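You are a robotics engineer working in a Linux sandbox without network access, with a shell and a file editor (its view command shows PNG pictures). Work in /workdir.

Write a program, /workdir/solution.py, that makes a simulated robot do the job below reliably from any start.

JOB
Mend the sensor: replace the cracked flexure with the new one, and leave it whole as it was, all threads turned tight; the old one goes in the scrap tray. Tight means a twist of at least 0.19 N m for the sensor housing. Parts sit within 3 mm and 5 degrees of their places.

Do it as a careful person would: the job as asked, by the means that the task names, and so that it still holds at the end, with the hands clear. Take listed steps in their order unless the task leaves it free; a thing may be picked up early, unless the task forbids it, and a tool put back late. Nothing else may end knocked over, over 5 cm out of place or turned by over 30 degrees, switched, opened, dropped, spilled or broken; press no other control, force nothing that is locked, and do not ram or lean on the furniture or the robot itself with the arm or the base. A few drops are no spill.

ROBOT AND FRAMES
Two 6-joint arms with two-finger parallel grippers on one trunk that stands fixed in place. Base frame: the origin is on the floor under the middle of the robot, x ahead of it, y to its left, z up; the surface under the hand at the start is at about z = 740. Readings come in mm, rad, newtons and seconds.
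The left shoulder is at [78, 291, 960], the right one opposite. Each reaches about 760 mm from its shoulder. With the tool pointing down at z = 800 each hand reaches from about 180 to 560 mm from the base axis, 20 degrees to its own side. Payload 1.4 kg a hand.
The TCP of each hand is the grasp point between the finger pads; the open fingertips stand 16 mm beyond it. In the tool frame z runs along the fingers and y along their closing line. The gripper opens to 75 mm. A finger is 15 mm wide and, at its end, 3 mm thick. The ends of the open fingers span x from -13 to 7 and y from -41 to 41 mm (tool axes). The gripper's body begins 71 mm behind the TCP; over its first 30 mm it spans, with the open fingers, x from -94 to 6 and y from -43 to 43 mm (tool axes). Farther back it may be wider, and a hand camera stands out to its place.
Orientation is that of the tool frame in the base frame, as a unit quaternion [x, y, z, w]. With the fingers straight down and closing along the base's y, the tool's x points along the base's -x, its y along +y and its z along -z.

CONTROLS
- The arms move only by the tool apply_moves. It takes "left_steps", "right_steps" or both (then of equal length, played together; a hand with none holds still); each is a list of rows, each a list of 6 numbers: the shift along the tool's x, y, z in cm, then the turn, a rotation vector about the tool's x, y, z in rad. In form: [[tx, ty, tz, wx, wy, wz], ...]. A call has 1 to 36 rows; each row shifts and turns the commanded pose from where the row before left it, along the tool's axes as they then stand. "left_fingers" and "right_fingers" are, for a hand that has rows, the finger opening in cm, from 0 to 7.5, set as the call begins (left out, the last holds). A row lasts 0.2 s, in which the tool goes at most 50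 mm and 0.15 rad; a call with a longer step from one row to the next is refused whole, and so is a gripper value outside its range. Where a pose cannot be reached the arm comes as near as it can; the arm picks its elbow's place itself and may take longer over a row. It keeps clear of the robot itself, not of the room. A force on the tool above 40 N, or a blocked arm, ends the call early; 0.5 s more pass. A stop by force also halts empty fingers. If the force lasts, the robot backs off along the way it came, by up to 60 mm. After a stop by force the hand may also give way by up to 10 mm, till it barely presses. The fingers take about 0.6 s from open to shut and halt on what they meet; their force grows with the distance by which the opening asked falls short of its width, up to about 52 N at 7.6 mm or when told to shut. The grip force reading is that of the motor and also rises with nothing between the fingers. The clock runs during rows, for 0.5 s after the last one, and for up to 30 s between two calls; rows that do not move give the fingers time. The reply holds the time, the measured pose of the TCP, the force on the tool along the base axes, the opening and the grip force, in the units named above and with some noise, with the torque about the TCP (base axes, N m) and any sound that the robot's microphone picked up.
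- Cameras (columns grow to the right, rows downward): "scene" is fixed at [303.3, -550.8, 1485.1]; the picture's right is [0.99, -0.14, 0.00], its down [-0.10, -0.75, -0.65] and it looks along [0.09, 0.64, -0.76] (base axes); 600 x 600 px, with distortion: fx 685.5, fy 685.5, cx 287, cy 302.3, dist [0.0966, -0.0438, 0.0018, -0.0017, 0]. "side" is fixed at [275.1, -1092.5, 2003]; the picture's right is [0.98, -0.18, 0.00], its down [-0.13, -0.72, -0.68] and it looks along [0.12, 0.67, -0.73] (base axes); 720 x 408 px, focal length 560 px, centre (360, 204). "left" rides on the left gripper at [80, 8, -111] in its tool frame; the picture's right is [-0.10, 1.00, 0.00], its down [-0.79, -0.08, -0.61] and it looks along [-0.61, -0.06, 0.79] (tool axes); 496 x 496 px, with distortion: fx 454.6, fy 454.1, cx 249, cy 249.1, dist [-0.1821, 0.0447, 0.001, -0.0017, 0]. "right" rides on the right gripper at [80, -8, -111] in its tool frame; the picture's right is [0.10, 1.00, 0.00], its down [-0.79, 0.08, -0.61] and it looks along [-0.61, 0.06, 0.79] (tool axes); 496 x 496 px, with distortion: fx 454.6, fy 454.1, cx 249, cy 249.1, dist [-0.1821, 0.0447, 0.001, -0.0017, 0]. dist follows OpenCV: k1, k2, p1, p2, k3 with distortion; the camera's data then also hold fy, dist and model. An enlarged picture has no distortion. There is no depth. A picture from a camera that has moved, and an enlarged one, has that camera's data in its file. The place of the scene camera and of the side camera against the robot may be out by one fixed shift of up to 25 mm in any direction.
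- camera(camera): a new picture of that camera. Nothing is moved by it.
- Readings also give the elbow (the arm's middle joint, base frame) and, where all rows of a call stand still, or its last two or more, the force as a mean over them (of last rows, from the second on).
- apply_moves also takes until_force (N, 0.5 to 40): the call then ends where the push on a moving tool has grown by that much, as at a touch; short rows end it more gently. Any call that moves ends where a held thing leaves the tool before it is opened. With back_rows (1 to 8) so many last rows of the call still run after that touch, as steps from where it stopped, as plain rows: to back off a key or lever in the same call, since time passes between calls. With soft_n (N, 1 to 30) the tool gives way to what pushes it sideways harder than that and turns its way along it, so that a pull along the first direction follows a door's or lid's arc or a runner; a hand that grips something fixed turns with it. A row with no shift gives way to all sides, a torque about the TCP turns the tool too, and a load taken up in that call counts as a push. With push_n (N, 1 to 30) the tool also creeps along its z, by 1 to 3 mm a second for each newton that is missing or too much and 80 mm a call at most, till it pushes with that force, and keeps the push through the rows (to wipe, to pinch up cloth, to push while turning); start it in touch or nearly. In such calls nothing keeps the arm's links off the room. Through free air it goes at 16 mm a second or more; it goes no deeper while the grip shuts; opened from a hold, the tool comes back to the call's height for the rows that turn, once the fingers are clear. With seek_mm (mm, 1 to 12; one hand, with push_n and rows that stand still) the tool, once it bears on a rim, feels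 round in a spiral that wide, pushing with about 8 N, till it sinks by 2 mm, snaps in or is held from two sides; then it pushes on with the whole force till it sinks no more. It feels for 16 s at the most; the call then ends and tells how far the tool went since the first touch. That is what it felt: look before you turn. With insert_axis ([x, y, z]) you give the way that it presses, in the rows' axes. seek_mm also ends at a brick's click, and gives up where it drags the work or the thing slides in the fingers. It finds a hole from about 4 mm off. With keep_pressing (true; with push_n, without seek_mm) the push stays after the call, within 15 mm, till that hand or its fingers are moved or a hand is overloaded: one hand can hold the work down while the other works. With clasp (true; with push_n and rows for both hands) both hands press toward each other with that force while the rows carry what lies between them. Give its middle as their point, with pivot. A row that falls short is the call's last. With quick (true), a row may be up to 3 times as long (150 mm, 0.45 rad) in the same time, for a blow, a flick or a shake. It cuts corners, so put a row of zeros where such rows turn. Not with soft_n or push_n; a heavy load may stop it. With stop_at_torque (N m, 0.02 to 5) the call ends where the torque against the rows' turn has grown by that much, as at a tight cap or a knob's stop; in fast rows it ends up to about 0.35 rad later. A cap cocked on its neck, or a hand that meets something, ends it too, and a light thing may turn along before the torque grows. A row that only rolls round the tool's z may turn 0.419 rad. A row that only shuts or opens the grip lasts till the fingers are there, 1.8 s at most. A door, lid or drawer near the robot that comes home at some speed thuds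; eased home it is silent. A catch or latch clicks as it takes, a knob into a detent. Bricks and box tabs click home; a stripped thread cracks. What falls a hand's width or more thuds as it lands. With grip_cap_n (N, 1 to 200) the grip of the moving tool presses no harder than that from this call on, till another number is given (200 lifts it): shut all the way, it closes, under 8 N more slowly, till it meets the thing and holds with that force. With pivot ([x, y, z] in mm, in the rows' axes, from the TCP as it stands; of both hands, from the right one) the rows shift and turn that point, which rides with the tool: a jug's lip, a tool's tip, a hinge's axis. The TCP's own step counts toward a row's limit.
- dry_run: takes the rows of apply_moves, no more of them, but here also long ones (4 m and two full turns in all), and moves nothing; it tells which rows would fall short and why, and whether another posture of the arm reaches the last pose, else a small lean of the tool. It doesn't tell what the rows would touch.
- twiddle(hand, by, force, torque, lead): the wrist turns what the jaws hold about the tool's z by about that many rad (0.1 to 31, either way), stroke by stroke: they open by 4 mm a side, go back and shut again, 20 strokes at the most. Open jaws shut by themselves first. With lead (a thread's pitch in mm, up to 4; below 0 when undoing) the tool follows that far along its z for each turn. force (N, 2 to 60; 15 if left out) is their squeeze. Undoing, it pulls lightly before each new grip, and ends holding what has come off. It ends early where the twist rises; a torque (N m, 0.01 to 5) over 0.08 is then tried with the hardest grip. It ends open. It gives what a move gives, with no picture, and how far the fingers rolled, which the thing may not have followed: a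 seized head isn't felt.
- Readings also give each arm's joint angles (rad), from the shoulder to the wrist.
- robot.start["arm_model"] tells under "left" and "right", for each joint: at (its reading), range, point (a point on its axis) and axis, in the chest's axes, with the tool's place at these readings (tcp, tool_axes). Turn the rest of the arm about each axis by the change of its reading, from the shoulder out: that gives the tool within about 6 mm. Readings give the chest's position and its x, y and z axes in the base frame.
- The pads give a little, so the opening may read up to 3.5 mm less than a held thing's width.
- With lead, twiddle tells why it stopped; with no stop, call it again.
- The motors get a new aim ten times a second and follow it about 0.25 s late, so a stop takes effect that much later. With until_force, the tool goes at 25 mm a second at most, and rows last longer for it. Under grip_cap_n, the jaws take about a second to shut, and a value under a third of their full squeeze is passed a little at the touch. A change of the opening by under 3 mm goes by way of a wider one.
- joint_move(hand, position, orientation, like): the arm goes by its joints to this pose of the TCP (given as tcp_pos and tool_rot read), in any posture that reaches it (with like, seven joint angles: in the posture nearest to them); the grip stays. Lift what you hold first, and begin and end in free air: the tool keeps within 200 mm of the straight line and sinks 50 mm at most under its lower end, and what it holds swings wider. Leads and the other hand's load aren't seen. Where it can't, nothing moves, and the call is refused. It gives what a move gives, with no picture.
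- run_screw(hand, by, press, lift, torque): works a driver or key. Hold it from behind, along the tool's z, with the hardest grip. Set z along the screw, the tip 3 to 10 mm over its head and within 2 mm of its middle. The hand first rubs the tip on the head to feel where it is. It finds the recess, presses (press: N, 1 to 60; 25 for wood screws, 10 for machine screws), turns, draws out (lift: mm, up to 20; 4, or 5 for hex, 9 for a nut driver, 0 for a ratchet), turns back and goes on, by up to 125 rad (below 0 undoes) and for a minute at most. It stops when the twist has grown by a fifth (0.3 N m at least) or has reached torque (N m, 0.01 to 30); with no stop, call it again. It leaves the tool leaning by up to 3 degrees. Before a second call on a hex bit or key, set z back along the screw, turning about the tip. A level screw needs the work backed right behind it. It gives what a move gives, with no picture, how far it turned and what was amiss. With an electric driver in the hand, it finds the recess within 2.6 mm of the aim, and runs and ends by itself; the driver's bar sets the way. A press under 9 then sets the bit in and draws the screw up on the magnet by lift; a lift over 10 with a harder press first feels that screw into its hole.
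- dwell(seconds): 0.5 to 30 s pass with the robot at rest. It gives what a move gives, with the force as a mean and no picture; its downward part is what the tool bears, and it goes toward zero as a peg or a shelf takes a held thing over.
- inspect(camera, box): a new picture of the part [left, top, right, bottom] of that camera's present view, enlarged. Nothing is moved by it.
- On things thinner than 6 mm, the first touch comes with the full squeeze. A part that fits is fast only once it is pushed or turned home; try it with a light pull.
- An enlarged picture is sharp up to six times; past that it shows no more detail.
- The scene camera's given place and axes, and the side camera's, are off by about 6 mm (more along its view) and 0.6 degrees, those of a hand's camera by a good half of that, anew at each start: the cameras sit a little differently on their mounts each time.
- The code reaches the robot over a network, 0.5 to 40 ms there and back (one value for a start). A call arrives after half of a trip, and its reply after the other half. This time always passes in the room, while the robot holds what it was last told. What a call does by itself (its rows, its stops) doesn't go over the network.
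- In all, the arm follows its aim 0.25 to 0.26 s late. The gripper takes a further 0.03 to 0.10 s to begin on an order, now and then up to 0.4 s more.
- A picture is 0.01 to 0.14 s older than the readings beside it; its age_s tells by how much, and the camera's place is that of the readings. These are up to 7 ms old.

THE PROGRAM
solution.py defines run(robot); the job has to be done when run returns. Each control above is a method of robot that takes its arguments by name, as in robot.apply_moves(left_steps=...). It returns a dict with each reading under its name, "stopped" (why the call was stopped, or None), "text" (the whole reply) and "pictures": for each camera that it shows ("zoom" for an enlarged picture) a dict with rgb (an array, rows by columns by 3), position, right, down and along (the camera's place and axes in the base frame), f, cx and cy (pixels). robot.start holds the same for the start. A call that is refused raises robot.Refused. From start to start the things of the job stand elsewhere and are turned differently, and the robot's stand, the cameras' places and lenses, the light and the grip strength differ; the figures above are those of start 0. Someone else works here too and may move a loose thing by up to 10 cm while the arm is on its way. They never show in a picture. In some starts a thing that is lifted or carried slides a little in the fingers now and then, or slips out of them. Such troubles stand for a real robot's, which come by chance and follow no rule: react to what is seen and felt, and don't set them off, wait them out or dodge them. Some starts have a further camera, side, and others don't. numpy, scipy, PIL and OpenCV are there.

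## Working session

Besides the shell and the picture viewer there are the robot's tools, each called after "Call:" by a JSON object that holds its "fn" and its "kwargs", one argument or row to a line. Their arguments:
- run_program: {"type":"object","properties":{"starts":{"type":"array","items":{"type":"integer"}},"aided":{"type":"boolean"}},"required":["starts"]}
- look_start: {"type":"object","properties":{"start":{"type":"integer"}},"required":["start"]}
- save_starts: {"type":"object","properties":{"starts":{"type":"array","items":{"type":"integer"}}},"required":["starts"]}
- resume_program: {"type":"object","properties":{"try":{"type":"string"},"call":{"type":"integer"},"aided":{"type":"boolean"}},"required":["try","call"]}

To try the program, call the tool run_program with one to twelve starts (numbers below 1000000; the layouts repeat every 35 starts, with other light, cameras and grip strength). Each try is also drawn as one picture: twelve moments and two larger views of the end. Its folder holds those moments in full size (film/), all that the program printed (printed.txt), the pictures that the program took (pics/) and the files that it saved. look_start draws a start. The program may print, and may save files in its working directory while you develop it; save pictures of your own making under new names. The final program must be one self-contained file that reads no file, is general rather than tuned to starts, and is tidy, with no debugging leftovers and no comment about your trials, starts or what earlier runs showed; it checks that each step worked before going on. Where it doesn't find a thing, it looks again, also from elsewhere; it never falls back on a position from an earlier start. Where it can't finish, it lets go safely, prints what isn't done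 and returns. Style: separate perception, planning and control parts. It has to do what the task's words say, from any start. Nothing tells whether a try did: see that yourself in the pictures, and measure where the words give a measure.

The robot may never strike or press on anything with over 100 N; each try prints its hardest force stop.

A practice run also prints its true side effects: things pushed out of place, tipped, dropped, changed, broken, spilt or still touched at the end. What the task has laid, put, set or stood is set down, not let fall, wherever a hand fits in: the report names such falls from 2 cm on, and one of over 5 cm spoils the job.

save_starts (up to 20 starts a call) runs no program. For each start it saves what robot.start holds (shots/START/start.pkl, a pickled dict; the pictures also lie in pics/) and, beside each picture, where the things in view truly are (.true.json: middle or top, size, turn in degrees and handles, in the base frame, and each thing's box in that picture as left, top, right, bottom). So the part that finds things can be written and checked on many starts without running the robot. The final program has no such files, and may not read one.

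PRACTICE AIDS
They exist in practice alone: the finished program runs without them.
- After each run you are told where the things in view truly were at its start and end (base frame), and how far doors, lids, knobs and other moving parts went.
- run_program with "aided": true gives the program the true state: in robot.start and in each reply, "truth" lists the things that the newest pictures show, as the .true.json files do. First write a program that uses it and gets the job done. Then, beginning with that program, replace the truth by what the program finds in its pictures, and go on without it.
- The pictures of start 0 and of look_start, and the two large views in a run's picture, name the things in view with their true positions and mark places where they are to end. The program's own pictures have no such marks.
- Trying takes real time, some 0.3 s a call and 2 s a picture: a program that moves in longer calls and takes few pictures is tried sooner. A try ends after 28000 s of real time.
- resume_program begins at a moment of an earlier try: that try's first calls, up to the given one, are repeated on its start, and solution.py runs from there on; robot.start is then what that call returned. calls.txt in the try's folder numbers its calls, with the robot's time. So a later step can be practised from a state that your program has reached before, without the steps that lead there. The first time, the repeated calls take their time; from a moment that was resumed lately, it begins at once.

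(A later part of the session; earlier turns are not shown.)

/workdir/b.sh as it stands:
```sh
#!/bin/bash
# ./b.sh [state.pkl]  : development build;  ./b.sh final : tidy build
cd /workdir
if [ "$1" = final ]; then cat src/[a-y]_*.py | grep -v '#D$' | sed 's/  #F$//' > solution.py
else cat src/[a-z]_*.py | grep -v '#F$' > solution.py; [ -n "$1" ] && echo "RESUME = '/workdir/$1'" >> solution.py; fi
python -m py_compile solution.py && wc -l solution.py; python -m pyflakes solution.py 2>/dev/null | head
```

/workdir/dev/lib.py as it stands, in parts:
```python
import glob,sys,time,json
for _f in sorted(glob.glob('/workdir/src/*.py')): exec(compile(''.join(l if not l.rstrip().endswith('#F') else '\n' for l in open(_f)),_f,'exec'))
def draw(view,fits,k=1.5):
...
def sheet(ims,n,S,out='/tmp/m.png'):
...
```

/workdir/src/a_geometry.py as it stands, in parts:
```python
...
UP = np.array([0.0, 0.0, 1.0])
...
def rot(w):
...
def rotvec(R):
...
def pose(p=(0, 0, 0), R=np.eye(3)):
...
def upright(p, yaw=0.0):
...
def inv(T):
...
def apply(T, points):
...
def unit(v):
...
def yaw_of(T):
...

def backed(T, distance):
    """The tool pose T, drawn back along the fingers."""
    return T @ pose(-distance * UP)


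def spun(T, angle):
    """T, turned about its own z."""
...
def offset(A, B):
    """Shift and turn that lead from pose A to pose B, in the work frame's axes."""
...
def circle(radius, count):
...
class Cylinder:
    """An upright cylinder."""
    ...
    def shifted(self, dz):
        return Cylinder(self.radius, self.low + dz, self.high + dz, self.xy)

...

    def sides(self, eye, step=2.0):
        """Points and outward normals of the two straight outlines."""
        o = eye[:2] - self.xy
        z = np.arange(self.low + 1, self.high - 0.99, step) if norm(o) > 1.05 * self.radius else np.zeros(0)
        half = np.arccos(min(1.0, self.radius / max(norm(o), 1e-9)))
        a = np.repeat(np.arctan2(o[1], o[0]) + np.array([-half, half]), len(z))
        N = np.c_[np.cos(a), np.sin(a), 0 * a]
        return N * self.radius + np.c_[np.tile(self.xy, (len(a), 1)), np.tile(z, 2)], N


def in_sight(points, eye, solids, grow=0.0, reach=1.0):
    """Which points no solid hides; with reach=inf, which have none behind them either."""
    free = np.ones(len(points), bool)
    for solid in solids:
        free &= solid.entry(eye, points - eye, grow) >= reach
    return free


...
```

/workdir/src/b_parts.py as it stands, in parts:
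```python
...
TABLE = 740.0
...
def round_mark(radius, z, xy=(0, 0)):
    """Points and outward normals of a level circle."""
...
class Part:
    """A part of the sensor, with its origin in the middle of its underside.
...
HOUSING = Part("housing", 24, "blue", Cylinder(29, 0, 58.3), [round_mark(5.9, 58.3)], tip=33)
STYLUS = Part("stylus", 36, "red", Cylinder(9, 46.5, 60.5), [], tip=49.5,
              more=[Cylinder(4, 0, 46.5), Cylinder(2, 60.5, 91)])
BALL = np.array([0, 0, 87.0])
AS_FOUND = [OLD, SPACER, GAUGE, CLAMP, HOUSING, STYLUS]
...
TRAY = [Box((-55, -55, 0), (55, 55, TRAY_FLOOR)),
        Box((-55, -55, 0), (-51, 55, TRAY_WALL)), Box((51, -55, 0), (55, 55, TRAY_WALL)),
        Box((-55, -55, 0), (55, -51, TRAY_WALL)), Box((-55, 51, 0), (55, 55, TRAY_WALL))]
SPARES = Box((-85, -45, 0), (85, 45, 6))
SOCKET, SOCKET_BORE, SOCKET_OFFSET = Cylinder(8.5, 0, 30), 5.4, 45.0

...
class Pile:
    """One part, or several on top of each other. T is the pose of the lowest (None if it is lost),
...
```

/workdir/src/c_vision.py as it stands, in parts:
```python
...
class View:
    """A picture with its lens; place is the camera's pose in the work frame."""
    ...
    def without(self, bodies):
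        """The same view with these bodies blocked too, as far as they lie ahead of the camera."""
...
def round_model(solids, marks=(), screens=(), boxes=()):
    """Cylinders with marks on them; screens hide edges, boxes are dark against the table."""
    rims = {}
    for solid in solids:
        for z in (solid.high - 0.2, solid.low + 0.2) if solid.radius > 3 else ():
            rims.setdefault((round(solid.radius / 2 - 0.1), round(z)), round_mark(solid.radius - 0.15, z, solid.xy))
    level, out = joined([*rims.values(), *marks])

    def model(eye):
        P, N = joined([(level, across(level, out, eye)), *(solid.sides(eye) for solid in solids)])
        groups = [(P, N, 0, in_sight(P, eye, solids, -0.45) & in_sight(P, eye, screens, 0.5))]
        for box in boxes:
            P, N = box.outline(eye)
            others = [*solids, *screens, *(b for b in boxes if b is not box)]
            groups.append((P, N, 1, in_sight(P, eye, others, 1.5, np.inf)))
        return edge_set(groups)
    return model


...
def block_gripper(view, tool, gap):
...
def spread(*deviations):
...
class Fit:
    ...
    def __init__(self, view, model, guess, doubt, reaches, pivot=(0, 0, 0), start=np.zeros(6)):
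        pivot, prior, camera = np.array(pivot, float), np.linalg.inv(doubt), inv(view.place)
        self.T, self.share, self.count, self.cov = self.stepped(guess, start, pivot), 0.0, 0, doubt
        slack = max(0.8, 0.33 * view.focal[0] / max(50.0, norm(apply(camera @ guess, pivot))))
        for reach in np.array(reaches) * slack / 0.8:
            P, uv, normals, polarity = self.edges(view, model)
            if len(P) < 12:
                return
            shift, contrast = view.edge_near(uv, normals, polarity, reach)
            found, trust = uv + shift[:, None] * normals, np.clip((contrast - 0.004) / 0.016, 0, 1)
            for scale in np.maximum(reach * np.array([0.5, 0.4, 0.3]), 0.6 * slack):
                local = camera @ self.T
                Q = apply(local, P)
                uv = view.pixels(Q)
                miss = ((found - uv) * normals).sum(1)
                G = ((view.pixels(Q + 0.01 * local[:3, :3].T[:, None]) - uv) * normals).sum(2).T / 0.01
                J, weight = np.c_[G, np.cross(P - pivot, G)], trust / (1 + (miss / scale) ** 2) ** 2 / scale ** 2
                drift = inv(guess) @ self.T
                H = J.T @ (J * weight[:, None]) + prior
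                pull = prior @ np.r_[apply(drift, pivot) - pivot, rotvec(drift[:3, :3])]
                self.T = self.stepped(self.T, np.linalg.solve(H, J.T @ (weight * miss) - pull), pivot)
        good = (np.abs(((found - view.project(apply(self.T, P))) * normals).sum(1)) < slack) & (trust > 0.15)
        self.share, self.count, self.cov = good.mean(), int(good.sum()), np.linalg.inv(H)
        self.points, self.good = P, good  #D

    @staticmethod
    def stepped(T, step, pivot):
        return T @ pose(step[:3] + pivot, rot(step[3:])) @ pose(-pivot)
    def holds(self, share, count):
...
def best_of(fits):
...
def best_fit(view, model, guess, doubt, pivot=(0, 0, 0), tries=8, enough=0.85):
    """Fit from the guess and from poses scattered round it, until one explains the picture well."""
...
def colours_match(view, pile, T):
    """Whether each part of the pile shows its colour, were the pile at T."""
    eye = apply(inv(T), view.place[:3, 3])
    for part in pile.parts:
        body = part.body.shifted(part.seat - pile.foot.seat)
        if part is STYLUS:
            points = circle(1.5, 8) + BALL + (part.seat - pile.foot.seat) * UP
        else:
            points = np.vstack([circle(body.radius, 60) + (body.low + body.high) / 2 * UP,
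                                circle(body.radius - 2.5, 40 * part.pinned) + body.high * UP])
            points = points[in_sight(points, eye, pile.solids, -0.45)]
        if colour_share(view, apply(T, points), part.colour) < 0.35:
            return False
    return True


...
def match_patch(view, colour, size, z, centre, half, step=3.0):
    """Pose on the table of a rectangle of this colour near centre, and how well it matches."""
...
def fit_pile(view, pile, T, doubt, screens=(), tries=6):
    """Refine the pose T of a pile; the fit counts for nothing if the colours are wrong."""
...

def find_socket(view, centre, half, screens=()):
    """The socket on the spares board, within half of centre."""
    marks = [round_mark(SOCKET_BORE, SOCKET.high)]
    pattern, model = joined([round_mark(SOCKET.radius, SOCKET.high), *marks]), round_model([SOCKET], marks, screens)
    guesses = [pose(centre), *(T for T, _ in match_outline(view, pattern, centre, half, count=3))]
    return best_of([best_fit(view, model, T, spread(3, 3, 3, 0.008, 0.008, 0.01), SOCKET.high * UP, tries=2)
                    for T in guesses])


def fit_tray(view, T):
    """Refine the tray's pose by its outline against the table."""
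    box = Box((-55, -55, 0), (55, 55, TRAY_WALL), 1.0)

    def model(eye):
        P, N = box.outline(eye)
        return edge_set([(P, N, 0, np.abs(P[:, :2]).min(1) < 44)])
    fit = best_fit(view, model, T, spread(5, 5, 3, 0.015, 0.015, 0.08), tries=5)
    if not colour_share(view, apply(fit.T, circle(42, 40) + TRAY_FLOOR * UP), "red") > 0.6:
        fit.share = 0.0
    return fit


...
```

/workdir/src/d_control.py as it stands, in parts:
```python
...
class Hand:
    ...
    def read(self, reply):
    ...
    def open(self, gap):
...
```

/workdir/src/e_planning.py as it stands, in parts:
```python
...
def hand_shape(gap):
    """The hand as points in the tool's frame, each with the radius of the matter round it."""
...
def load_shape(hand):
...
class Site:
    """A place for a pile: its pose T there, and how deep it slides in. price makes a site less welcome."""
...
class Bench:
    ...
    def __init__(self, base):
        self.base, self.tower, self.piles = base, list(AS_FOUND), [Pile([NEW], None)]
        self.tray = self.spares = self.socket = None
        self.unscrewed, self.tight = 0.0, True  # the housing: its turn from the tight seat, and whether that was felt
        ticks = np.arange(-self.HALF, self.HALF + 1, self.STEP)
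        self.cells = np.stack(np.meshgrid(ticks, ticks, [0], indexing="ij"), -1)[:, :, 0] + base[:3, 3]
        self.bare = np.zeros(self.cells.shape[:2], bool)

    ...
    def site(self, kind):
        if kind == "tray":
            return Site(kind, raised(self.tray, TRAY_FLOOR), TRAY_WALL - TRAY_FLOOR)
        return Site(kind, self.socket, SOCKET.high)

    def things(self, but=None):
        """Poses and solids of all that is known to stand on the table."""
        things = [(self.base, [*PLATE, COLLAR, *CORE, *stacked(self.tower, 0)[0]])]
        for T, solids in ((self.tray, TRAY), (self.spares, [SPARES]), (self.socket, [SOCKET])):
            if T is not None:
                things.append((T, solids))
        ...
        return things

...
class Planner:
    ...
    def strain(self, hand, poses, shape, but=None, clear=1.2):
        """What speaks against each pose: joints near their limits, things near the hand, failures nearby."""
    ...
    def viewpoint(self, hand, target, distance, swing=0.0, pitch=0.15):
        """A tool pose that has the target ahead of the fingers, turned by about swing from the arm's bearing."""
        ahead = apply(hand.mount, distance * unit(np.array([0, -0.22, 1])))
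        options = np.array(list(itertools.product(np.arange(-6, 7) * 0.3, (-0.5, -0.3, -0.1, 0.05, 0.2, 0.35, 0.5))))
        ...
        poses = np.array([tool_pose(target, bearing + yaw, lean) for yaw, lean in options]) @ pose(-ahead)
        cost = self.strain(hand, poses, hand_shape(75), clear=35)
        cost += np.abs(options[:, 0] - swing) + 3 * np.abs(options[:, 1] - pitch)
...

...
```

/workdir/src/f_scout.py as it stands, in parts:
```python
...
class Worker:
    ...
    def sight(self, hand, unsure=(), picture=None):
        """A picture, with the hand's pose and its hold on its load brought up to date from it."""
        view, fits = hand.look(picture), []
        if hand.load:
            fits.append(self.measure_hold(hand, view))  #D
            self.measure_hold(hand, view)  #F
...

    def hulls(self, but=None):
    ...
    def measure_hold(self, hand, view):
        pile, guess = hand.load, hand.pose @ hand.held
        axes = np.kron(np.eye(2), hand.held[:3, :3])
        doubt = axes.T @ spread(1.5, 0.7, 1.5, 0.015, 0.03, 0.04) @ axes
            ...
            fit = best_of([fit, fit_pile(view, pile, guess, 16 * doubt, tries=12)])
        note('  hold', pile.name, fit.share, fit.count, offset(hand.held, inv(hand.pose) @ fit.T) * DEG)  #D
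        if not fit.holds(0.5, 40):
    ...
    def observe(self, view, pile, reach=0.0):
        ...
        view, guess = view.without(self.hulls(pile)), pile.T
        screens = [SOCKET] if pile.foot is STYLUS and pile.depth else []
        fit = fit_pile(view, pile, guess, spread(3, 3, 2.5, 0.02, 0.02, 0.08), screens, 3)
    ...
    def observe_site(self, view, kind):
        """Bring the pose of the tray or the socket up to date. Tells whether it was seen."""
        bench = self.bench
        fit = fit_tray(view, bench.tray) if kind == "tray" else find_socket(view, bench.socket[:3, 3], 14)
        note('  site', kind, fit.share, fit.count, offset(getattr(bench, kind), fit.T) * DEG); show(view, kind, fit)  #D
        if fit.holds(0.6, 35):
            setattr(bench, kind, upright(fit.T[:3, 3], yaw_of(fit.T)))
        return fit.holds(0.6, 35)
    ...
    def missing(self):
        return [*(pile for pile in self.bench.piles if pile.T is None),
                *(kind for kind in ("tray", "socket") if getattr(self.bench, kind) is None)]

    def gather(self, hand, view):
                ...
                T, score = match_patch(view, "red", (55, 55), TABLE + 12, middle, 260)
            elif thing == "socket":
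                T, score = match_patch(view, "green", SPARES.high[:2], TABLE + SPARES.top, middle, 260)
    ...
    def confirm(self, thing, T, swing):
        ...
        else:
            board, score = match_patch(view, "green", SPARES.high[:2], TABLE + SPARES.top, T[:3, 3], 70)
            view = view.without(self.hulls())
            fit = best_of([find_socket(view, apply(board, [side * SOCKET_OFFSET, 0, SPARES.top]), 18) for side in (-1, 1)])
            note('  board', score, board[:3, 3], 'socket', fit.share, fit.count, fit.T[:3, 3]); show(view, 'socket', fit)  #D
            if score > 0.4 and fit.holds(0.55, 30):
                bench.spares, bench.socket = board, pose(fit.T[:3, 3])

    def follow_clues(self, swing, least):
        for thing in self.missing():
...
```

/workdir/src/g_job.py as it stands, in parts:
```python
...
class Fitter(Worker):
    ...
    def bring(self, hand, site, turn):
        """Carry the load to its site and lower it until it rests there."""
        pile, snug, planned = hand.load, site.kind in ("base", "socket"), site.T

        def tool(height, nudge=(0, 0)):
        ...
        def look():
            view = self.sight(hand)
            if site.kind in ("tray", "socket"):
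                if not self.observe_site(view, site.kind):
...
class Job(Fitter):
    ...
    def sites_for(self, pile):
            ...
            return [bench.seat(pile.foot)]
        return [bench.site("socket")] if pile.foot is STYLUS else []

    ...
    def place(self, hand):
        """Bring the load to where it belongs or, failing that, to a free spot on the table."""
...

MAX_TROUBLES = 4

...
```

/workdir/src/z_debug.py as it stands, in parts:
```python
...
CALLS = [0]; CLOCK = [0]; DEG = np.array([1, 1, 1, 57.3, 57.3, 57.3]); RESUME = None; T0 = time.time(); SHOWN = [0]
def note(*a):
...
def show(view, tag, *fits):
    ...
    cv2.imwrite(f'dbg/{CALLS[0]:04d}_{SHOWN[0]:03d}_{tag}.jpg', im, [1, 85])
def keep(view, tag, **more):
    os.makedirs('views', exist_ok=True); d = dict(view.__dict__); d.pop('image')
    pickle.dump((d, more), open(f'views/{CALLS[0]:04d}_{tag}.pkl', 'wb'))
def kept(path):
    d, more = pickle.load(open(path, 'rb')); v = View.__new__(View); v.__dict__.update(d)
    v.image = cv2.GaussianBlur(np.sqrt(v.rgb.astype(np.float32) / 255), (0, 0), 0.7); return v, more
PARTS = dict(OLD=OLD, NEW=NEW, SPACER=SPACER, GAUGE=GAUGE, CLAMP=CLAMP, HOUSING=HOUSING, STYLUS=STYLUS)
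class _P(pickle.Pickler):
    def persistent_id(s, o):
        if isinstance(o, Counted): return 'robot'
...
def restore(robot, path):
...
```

View /tmp/m.png

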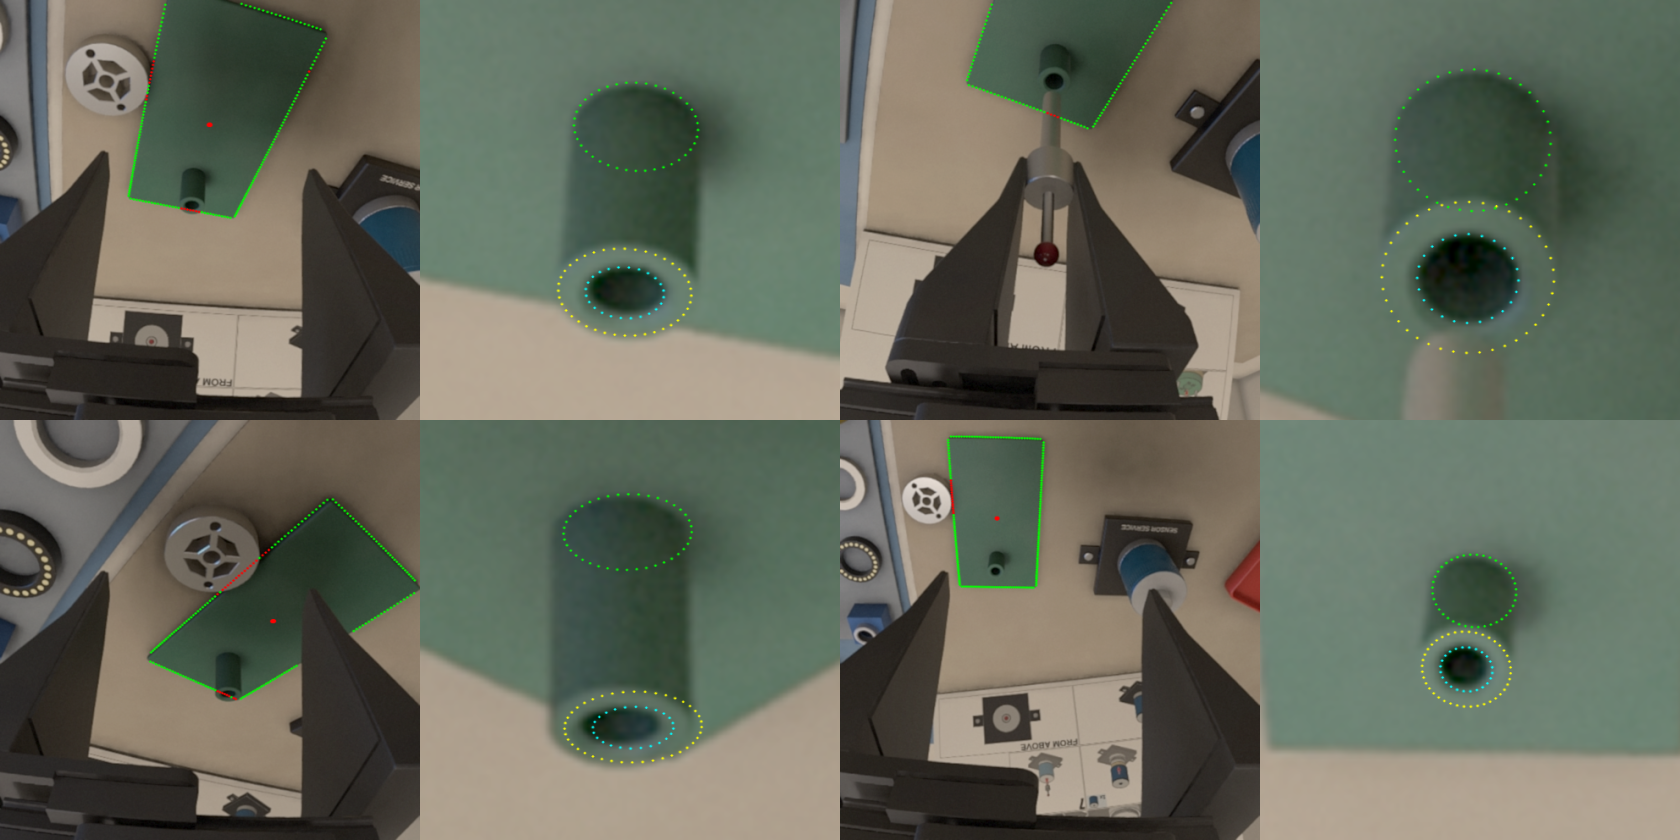

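```bash
cd /workdir && python - <<'E'
import re
def sub(f,a,b,n=1):
    s=open(f).read(); assert s.count(a)>=1,(f,a); open(f,'w').write(s.replace(a,b) if n==0 else s.replace(a,b,n))
A,B,C,F,G='src/a_geometry.py','src/b_parts.py','src/c_vision.py','src/f_scout.py','src/g_job.py'
sub(A,"return Cylinder(self.radius, self.low + dz, self.high + dz, self.xy)","return type(self)(self.radius, self.low + dz, self.high + dz, self.xy)")
sub(A,'''    def sides(self, eye, step=2.0):''','''    def rims(self):
        """Heights of the round edges that are wide enough to be seen."""
        return (self.high - 0.2, self.low + 0.2) if self.radius > 3 else ()

    def sides(self, eye, step=2.0):''')
sub(A,'''def in_sight(''','''class Ball(Cylinder):
    """The ball that fills a cylinder as high as it is wide."""

    @property
    def centre(self):
        return np.r_[self.xy, self.low + self.radius]

    def entry(self, eye, ways, grow=0.0):
        t = ways @ (self.centre - eye) / (ways ** 2).sum(1)
        depth = (self.radius + grow) ** 2 - ((eye + t[:, None] * ways - self.centre) ** 2).sum(1)
        return np.where(depth > 0, t - np.sqrt(np.abs(depth) / (ways ** 2).sum(1)), np.inf)

    def rims(self):
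        return ()

    def sides(self, eye, step=1.0):
        way = unit(eye - self.centre)
        level = unit(np.cross(UP + 1e-6, way))
        N = circle(1.0, int(2 * np.pi * self.radius / step)) @ np.array([level, np.cross(way, level), way])
        return self.centre + self.radius * N, N


def in_sight(''')
sub(B,'''STYLUS = Part("stylus", 36, "red", Cylinder(9, 46.5, 60.5), [], tip=49.5,
              more=[Cylinder(4, 0, 46.5), Cylinder(2, 60.5, 91)])
BALL = np.array([0, 0, 87.0])''','''RUBY = Ball(3.9, 83.9, 91.7)
STYLUS = Part("stylus", 36, "red", Cylinder(9, 46.4, 62), [], tip=49.5,
              more=[Cylinder(4, 0, 46.4), Cylinder(2, 62, 84.5), RUBY])''')
sub(B,'''SOCKET, SOCKET_BORE, SOCKET_OFFSET = Cylinder(8.5, 0, 30), 5.4, 45.0''','''SOCKET, SOCKET_BORE = Cylinder(8.5, 6, 36, (45, 0)), 4.9''')
sub(C,"for z in (solid.high - 0.2, solid.low + 0.2) if solid.radius > 3 else ():","for z in solid.rims():")
sub(C,"circle(1.5, 8) + BALL +","circle(1.5, 8) + RUBY.centre +")
E
cat > dev/cal3.py <<'E'
exec(open('/workdir/dev/lib.py').read())
from PIL import Image
def load(p):
    d=json.load(open(p[:-4]+'.json')); d['rgb']=np.array(Image.open(p).convert('RGB')); return View(d)
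d='/workdir/runs/017_start0/pics/'
class R: pass
job=restore(R(),'/workdir/runs/017_start0/states/29.pkl'); h=job.hands[1]
print(h.held[:3,3], rotvec(h.held[:3,:3]))
pile=Pile([STYLUS],None)
ims=[]
for n in sorted(glob.glob(d+'*_right.png'))[10:30]:
    v=load(n); tool=v.place@inv(h.mount); block_gripper(v,tool,16.7)
    axes = np.kron(np.eye(2), h.held[:3, :3])
    doubt = axes.T @ spread(1.5, 0.7, 1.5, 0.015, 0.03, 0.04) @ axes
    fit=fit_pile(v,pile,tool@h.held,doubt,tries=3)
    H=inv(tool)@fit.T
    print(n[-13:],round(fit.share,2),fit.count,offset(h.held,H)*DEG,'knob',apply(H,54*UP)-apply(h.held,54*UP))
    ims.append(draw(v,[fit],3)[280:980,400:1100])
sheet(ims[:6],3,560)
E
python dev/cal3.py
```

```text
[10.74  0.06 64.89] [ 0.52 -2.9  -0.05]
040_right.png 0.91 105 [ 0.74  0.27  0.39 -0.13  0.51  0.19] knob [0.27 0.12 0.49]
045_right.png 0.94 108 [ 0.43  0.01 -0.67  0.02 -0.44 -0.05] knob [ 0.84  0.03 -0.75]
049_right.png 0.86 99 [-0.44  0.14  1.4   0.03  0.47  0.  ] knob [-0.87  0.17  1.49]
052_right.png 0.97 112 [-0.07  0.06 -0.04  0.   -0.52  0.04] knob [ 0.42  0.06 -0.13]
056_right.png 0.88 101 [ 0.28  0.33 -0.34 -0.19 -0.43  0.2 ] knob [ 0.67  0.12 -0.42]
059_right.png 0.77 89 [-0.87 -0.03  1.96  0.17  0.56 -0.16] knob [-1.39  0.16  2.06]
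063_right.png 0.67 77 [-1.57 -0.14  2.2   0.23  0.15 -0.27] knob [-1.71  0.12  2.23]
066_right.png 0.9 104 [ 0.24  0.07  0.32  0.05  0.29 -0.05] knob [-0.03  0.13  0.37]
070_right.png 0.82 94 [-0.26  0.03  1.32  0.12  0.55 -0.14] knob [-0.76  0.17  1.42]
074_right.png 0.9 104 [ 0.26 -0.    0.38  0.09  0.15 -0.12] knob [0.12 0.1  0.41]
077_right.png 0.94 108 [ 0.12  0.15 -0.05 -0.02 -0.39  0.04] knob [ 0.48  0.12 -0.12]
081_right.png 0.97 111 [ 0.43 -0.05 -0.13  0.08 -0.16 -0.11] knob [ 0.57  0.05 -0.16]
084_right.png 0.82 94 [-0.21  0.02  1.39  0.13  0.65 -0.15] knob [-0.81  0.16  1.51]
088_right.png 0.85 98 [ 0.6   0.04 -0.14  0.03 -0.02 -0.04] knob [ 0.62  0.08 -0.14]
091_right.png 0.88 101 [ 1.05 -0.08 -1.65  0.06 -0.54 -0.07] knob [ 1.55 -0.01 -1.75]
095_right.png 0.92 106 [ 0.41 -0.16 -0.08  0.14 -0.19 -0.14] knob [ 0.59 -0.   -0.12]
098_right.png 0.94 108 [ 0.63  0.17 -0.39 -0.05 -0.17  0.06] knob [ 0.79  0.12 -0.42]
102_right.png 0.98 113 [ 0.56  0.11 -0.5  -0.03 -0.29  0.05] knob [ 0.83  0.07 -0.55]
105_right.png 0.95 109 [ 0.59 -0.04 -0.39  0.08 -0.25 -0.06] knob [ 0.82  0.04 -0.44]
108_right.png 0.86 99 [ 0.56 -0.06 -0.46  0.09 -0.29 -0.06] knob [ 0.82  0.03 -0.51]
```

View /tmp/m.png

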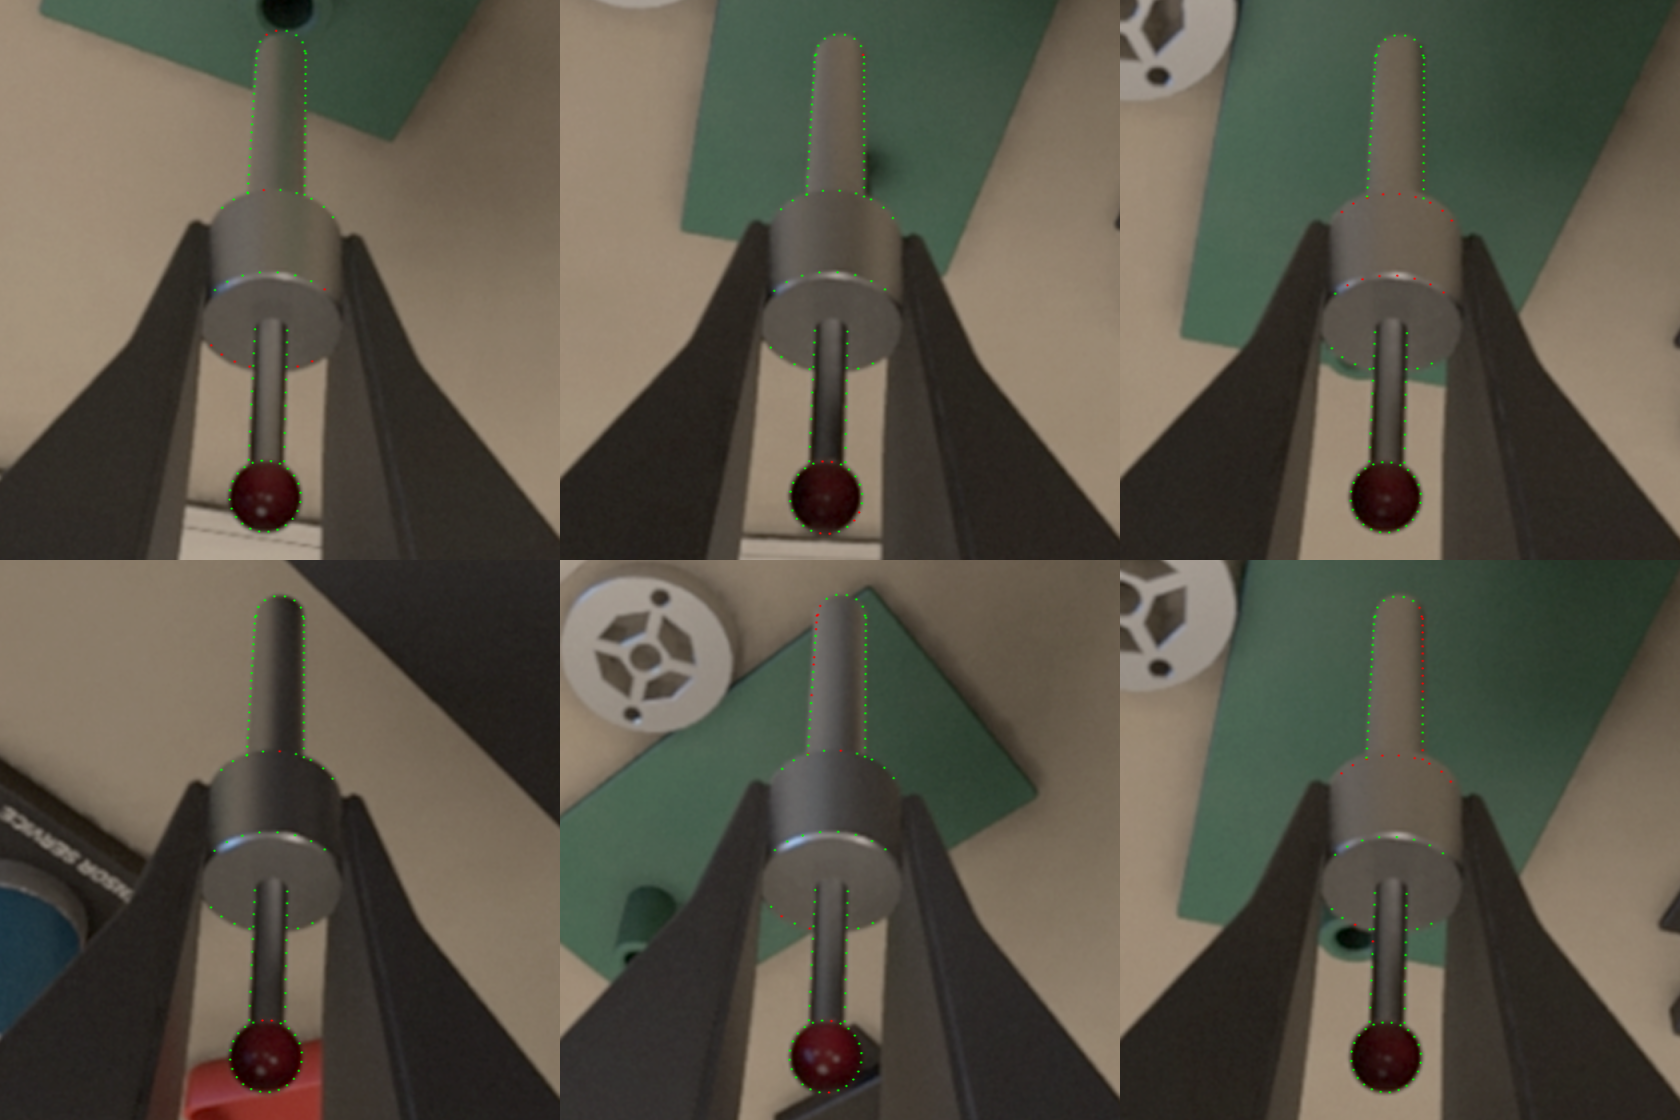

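```bash
cd /workdir && cat > dev/ed.py <<'E'
A,B,C,D,E,F,G,Z=['/workdir/src/'+n+'.py' for n in ('a_geometry','b_parts','c_vision','d_control','e_planning','f_scout','g_job','z_debug')]
def sub(f,a,b,n=1):
    s=open(f).read(); assert s.count(a)>=1,(f,a); assert n==0 or s.count(a)==1,('many',f,a); open(f,'w').write(s.replace(a,b))
def between(f,a,b,new):
    s=open(f).read(); i=s.index(a); j=s.index(b,i+1); open(f,'w').write(s[:i]+new+s[j:])
E
python - <<'E'
exec(open('/workdir/dev/ed.py').read())
sub(C,'''        self.share, self.count, self.cov = good.mean(), int(good.sum()), np.linalg.inv(H)
        self.points, self.good = P, good  #D
''','''        self.points, self.good = P, good
        if pull @ doubt @ pull < 30:
            self.share, self.count, self.cov = good.mean(), int(good.sum()), np.linalg.inv(H)
''')
between(C,'def find_socket','def fit_tray','''def fit_spares(view, T):
    """Refine the spares board's pose; the fit counts for nothing unless the socket shows at the right end."""
    model = round_model([SOCKET], [round_mark(SOCKET_BORE, SOCKET.high, SOCKET.xy)], boxes=[SPARES])
    fit = best_fit(view, model, T, spread(4, 4, 3, 0.015, 0.015, 0.05), np.r_[SOCKET.xy, SOCKET.high], 4, 0.78)
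    if fit.share and (fit.good & (fit.points[:, 2] > SPARES.top + 2)).sum() < 25:
        fit.share = 0.0
    return fit


''')
sub(E,'self.tray = self.spares = self.socket = None','self.tray = self.spares = None')
sub(E,'return Site(kind, self.socket, SOCKET.high)','return Site(kind, self.spares @ pose([*SOCKET.xy, SOCKET.low]), SOCKET.high - SOCKET.low)')
sub(E,'((self.tray, TRAY), (self.spares, [SPARES]), (self.socket, [SOCKET]))','((self.tray, TRAY), (self.spares, [SPARES, SOCKET]))')
sub(E,'''        ahead = apply(hand.mount, distance * unit(np.array([0, -0.22, 1])))''','''        ahead = apply(hand.mount, distance * unit(np.array([0.28, -0.34, 1] if hand.load else [0, -0.22, 1])))''')
sub(E,'''cost = self.strain(hand, poses, hand_shape(75), clear=35)''','''cost = self.strain(hand, poses, np.vstack([hand_shape(75), load_shape(hand)]), clear=20 if hand.load else 35)''')
between(F,'        axes = np.kron(np.eye(2), hand.held[:3, :3])','        note(\'  hold','''        closing = hand.held[1, :3]
        axes = np.kron(np.eye(2), rot(np.arctan2(-closing[0], closing[1]) * UP))
        fit = fit_pile(view, pile, guess, axes @ spread(0.4, 0.3, 1.5, 0.008, 0.02, 0.03) @ axes.T, tries=1)
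        if fit.share < 0.75:
            slipped = fit_pile(view, pile, guess, axes @ spread(4, 1.5, 6, 0.04, 0.15, 0.15) @ axes.T, tries=12)
            fit = slipped if slipped.merit > 1.2 * fit.merit else fit
''')
sub(F,'''screens = [SOCKET] if pile.foot is STYLUS and pile.depth else []''','''screens = [Cylinder(SOCKET.radius, 0, pile.depth)] if pile.foot is STYLUS and pile.depth else []''')
between(F,'        fit = fit_tray(view, bench.tray) if','        note(\'  site','''        fit = (fit_tray if kind == "tray" else fit_spares)(view.without(self.hulls()), getattr(bench, kind))
''')
sub(F,'"""Bring the pose of the tray or the socket up to date.','"""Bring the pose of the tray or the spares board up to date.')
sub(F,'''setattr(bench, kind, upright(fit.T[:3, 3], yaw_of(fit.T)))''','''setattr(bench, kind, levelled(fit.T, [*SOCKET.xy, SOCKET.high] if kind == "spares" else [0, 0, 0]))''')
sub(A,'''def backed(T''','''def levelled(T, pivot):
    """T, set upright by a turn about its point pivot."""
    return upright(apply(T, pivot), yaw_of(T)) @ pose(-np.array(pivot, float))


def backed(T''')
sub(F,'for kind in ("tray", "socket")','for kind in ("tray", "spares")')
sub(F,'elif thing == "socket":','elif thing == "spares":')
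between(F,'            board, score = match_patch(view, "green"','    def follow_clues','''            board, score = match_patch(view, "green", SPARES.high[:2], TABLE + SPARES.top, T[:3, 3], 70)
            fit = best_of([fit_spares(view.without(self.hulls()), spun(board, turn)) for turn in (0, np.pi)])
            note('  board', score, board[:3, 3], 'socket', fit.share, fit.count, fit.T[:3, 3]); show(view, 'socket', fit)  #D
            if score > 0.3 and fit.holds(0.6, 70):
                bench.spares = levelled(fit.T, [*SOCKET.xy, SOCKET.high])

''')
sub(G,'site.kind in ("base", "socket")','site.kind in ("base", "spares")')
sub(G,'if site.kind in ("tray", "socket"):','if site.kind in ("tray", "spares"):')
sub(G,'bench.site("socket")','bench.site("spares")')
sub(F,'''        view, fits = hand.look(picture), []
''','''        view, fits = hand.look(picture), []
        keep(view, 'sight', tool=hand.pose, held=hand.held, load=hand.load and [p.name for p in hand.load.parts], base=self.bench.base, tower=[p.name for p in self.bench.tower], gap=hand.gap)  #D
''')
between(Z,'def keep(','PARTS =','''def keep(view, tag, **more):
    os.makedirs('views', exist_ok=True); d = dict(view.__dict__); d.pop('image')
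    for k in ('rgb', 'blocked'): d[k] = cv2.imencode('.png', d[k])[1]
    pickle.dump((d, more), open(f'views/{CALLS[0]:04d}_{tag}.pkl', 'wb'))
def kept(path):
    d, more = pickle.load(open(path, 'rb')); v = View.__new__(View); v.__dict__.update(d)
    v.rgb, v.blocked = cv2.imdecode(d['rgb'], -1), cv2.imdecode(d['blocked'], -1)
    v.image = cv2.GaussianBlur(np.sqrt(v.rgb.astype(np.float32) / 255), (0, 0), 0.7); return v, more
''')
sub(G,'MAX_TROUBLES = 4','MAX_TROUBLES = 2')
E
grep -n "socket" src/*.py; ./b.sh
```

```text
src/c_vision.py:376:    """Refine the spares board's pose; the fit counts for nothing unless the socket shows at the right end."""
src/f_scout.py:208:            note('  board', score, board[:3, 3], 'socket', fit.share, fit.count, fit.T[:3, 3]); show(view, 'socket', fit)  #D
1930 solution.py
```

Call:
{"fn": "run_program", "kwargs": {
  "starts": [0],
  "aided": true
}}

```text
start 0: the program ran to its end; ended at 387 s after 237 calls; force stops 0; side effects: none; picture: runs/018_start0/film.png
truly, at the start (base frame, mm): new flexure middle [312.0, -195.0, 746.0], turned 34.0 degrees; stylus middle [375.0, 40.0, 821.0], turned -90.0 degrees; sensor housing middle [375.0, 40.0, 793.0], turned -90.0 degrees; scrap tray top [381.0, 227.0, 744.0], turned -113.0 degrees; green spares board middle [335.0, -125.0, 758.0], turned -90.0 degrees; scrap tray middle [381.0, 227.0, 752.0], turned -113.0 degrees; pattern projector middle [210.0, -275.0, 771.0], turned -90.0 degrees; diffuser ring middle [292.0, -282.0, 751.0], turned -90.0 degrees; ring light middle [380.0, -282.0, 752.0], turned -90.0 degrees; marker ball middle [200.0, -340.0, 761.0], turned -90.0 degrees; grey projector board middle [340.0, -320.0, 748.0], turned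 -90.0 degrees; knurled nut middle [255.0, -365.0, 754.0], turned -90.0 degrees; spacer middle [310.0, -365.0, 761.0], turned -90.0 degrees; camera middle [465.0, -282.0, 766.0], turned -90.0 degrees; lens cap middle [385.0, -362.0, 752.0], turned -90.0 degrees; long lens middle [465.0, -360.0, 774.0], turned -90.0 degrees
truly, at the end (base frame, mm): new flexure middle [375.0, 40.0, 778.0], turned -89.0 degrees; brass spacer middle [375.0, 40.0, 789.0], turned -89.0 degrees; gauge board middle [375.0, 40.0, 800.0], turned -89.0 degrees; pressure ring middle [375.0, 40.0, 811.0], turned -89.0 degrees; stylus middle [379.0, -126.0, 791.0], turned -90.0 degrees; sensor housing middle [261.0, 53.0, 769.0], turned -9.0 degrees; cracked flexure middle [381.0, 233.0, 750.0], turned -73.0 degrees; scrap tray top [379.0, 234.0, 744.0], turned -113.0 degrees; pattern projector middle [210.0, -275.0, 771.0], turned -90.0 degrees; diffuser ring middle [292.0, -282.0, 751.0], turned -90.0 degrees; marker ball middle [200.0, -340.0, 761.0], turned -90.0 degrees; spacer middle [310.0, -365.0, 761.0], turned -90.0 degrees; knurled nut middle [255.0, -365.0, 754.0], turned -90.0 degrees; scrap tray middle [379.0, 234.0, 752.0], turned -113.0 degrees; grey projector board middle [340.0, -320.0, 748.0], turned -90.0 degrees; ring light middle [380.0, -282.0, 752.0], turned -90.0 degrees
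Trying again: the brass spacer + gauge board + pressure ring is not where it was.
Trying again: the brass spacer + gauge board + pressure ring does not sit right.
Trying again: the brass spacer + gauge board + pressure ring does not sit right.
Not done: the brass spacer + gauge board + pressure ring does not sit right.
```

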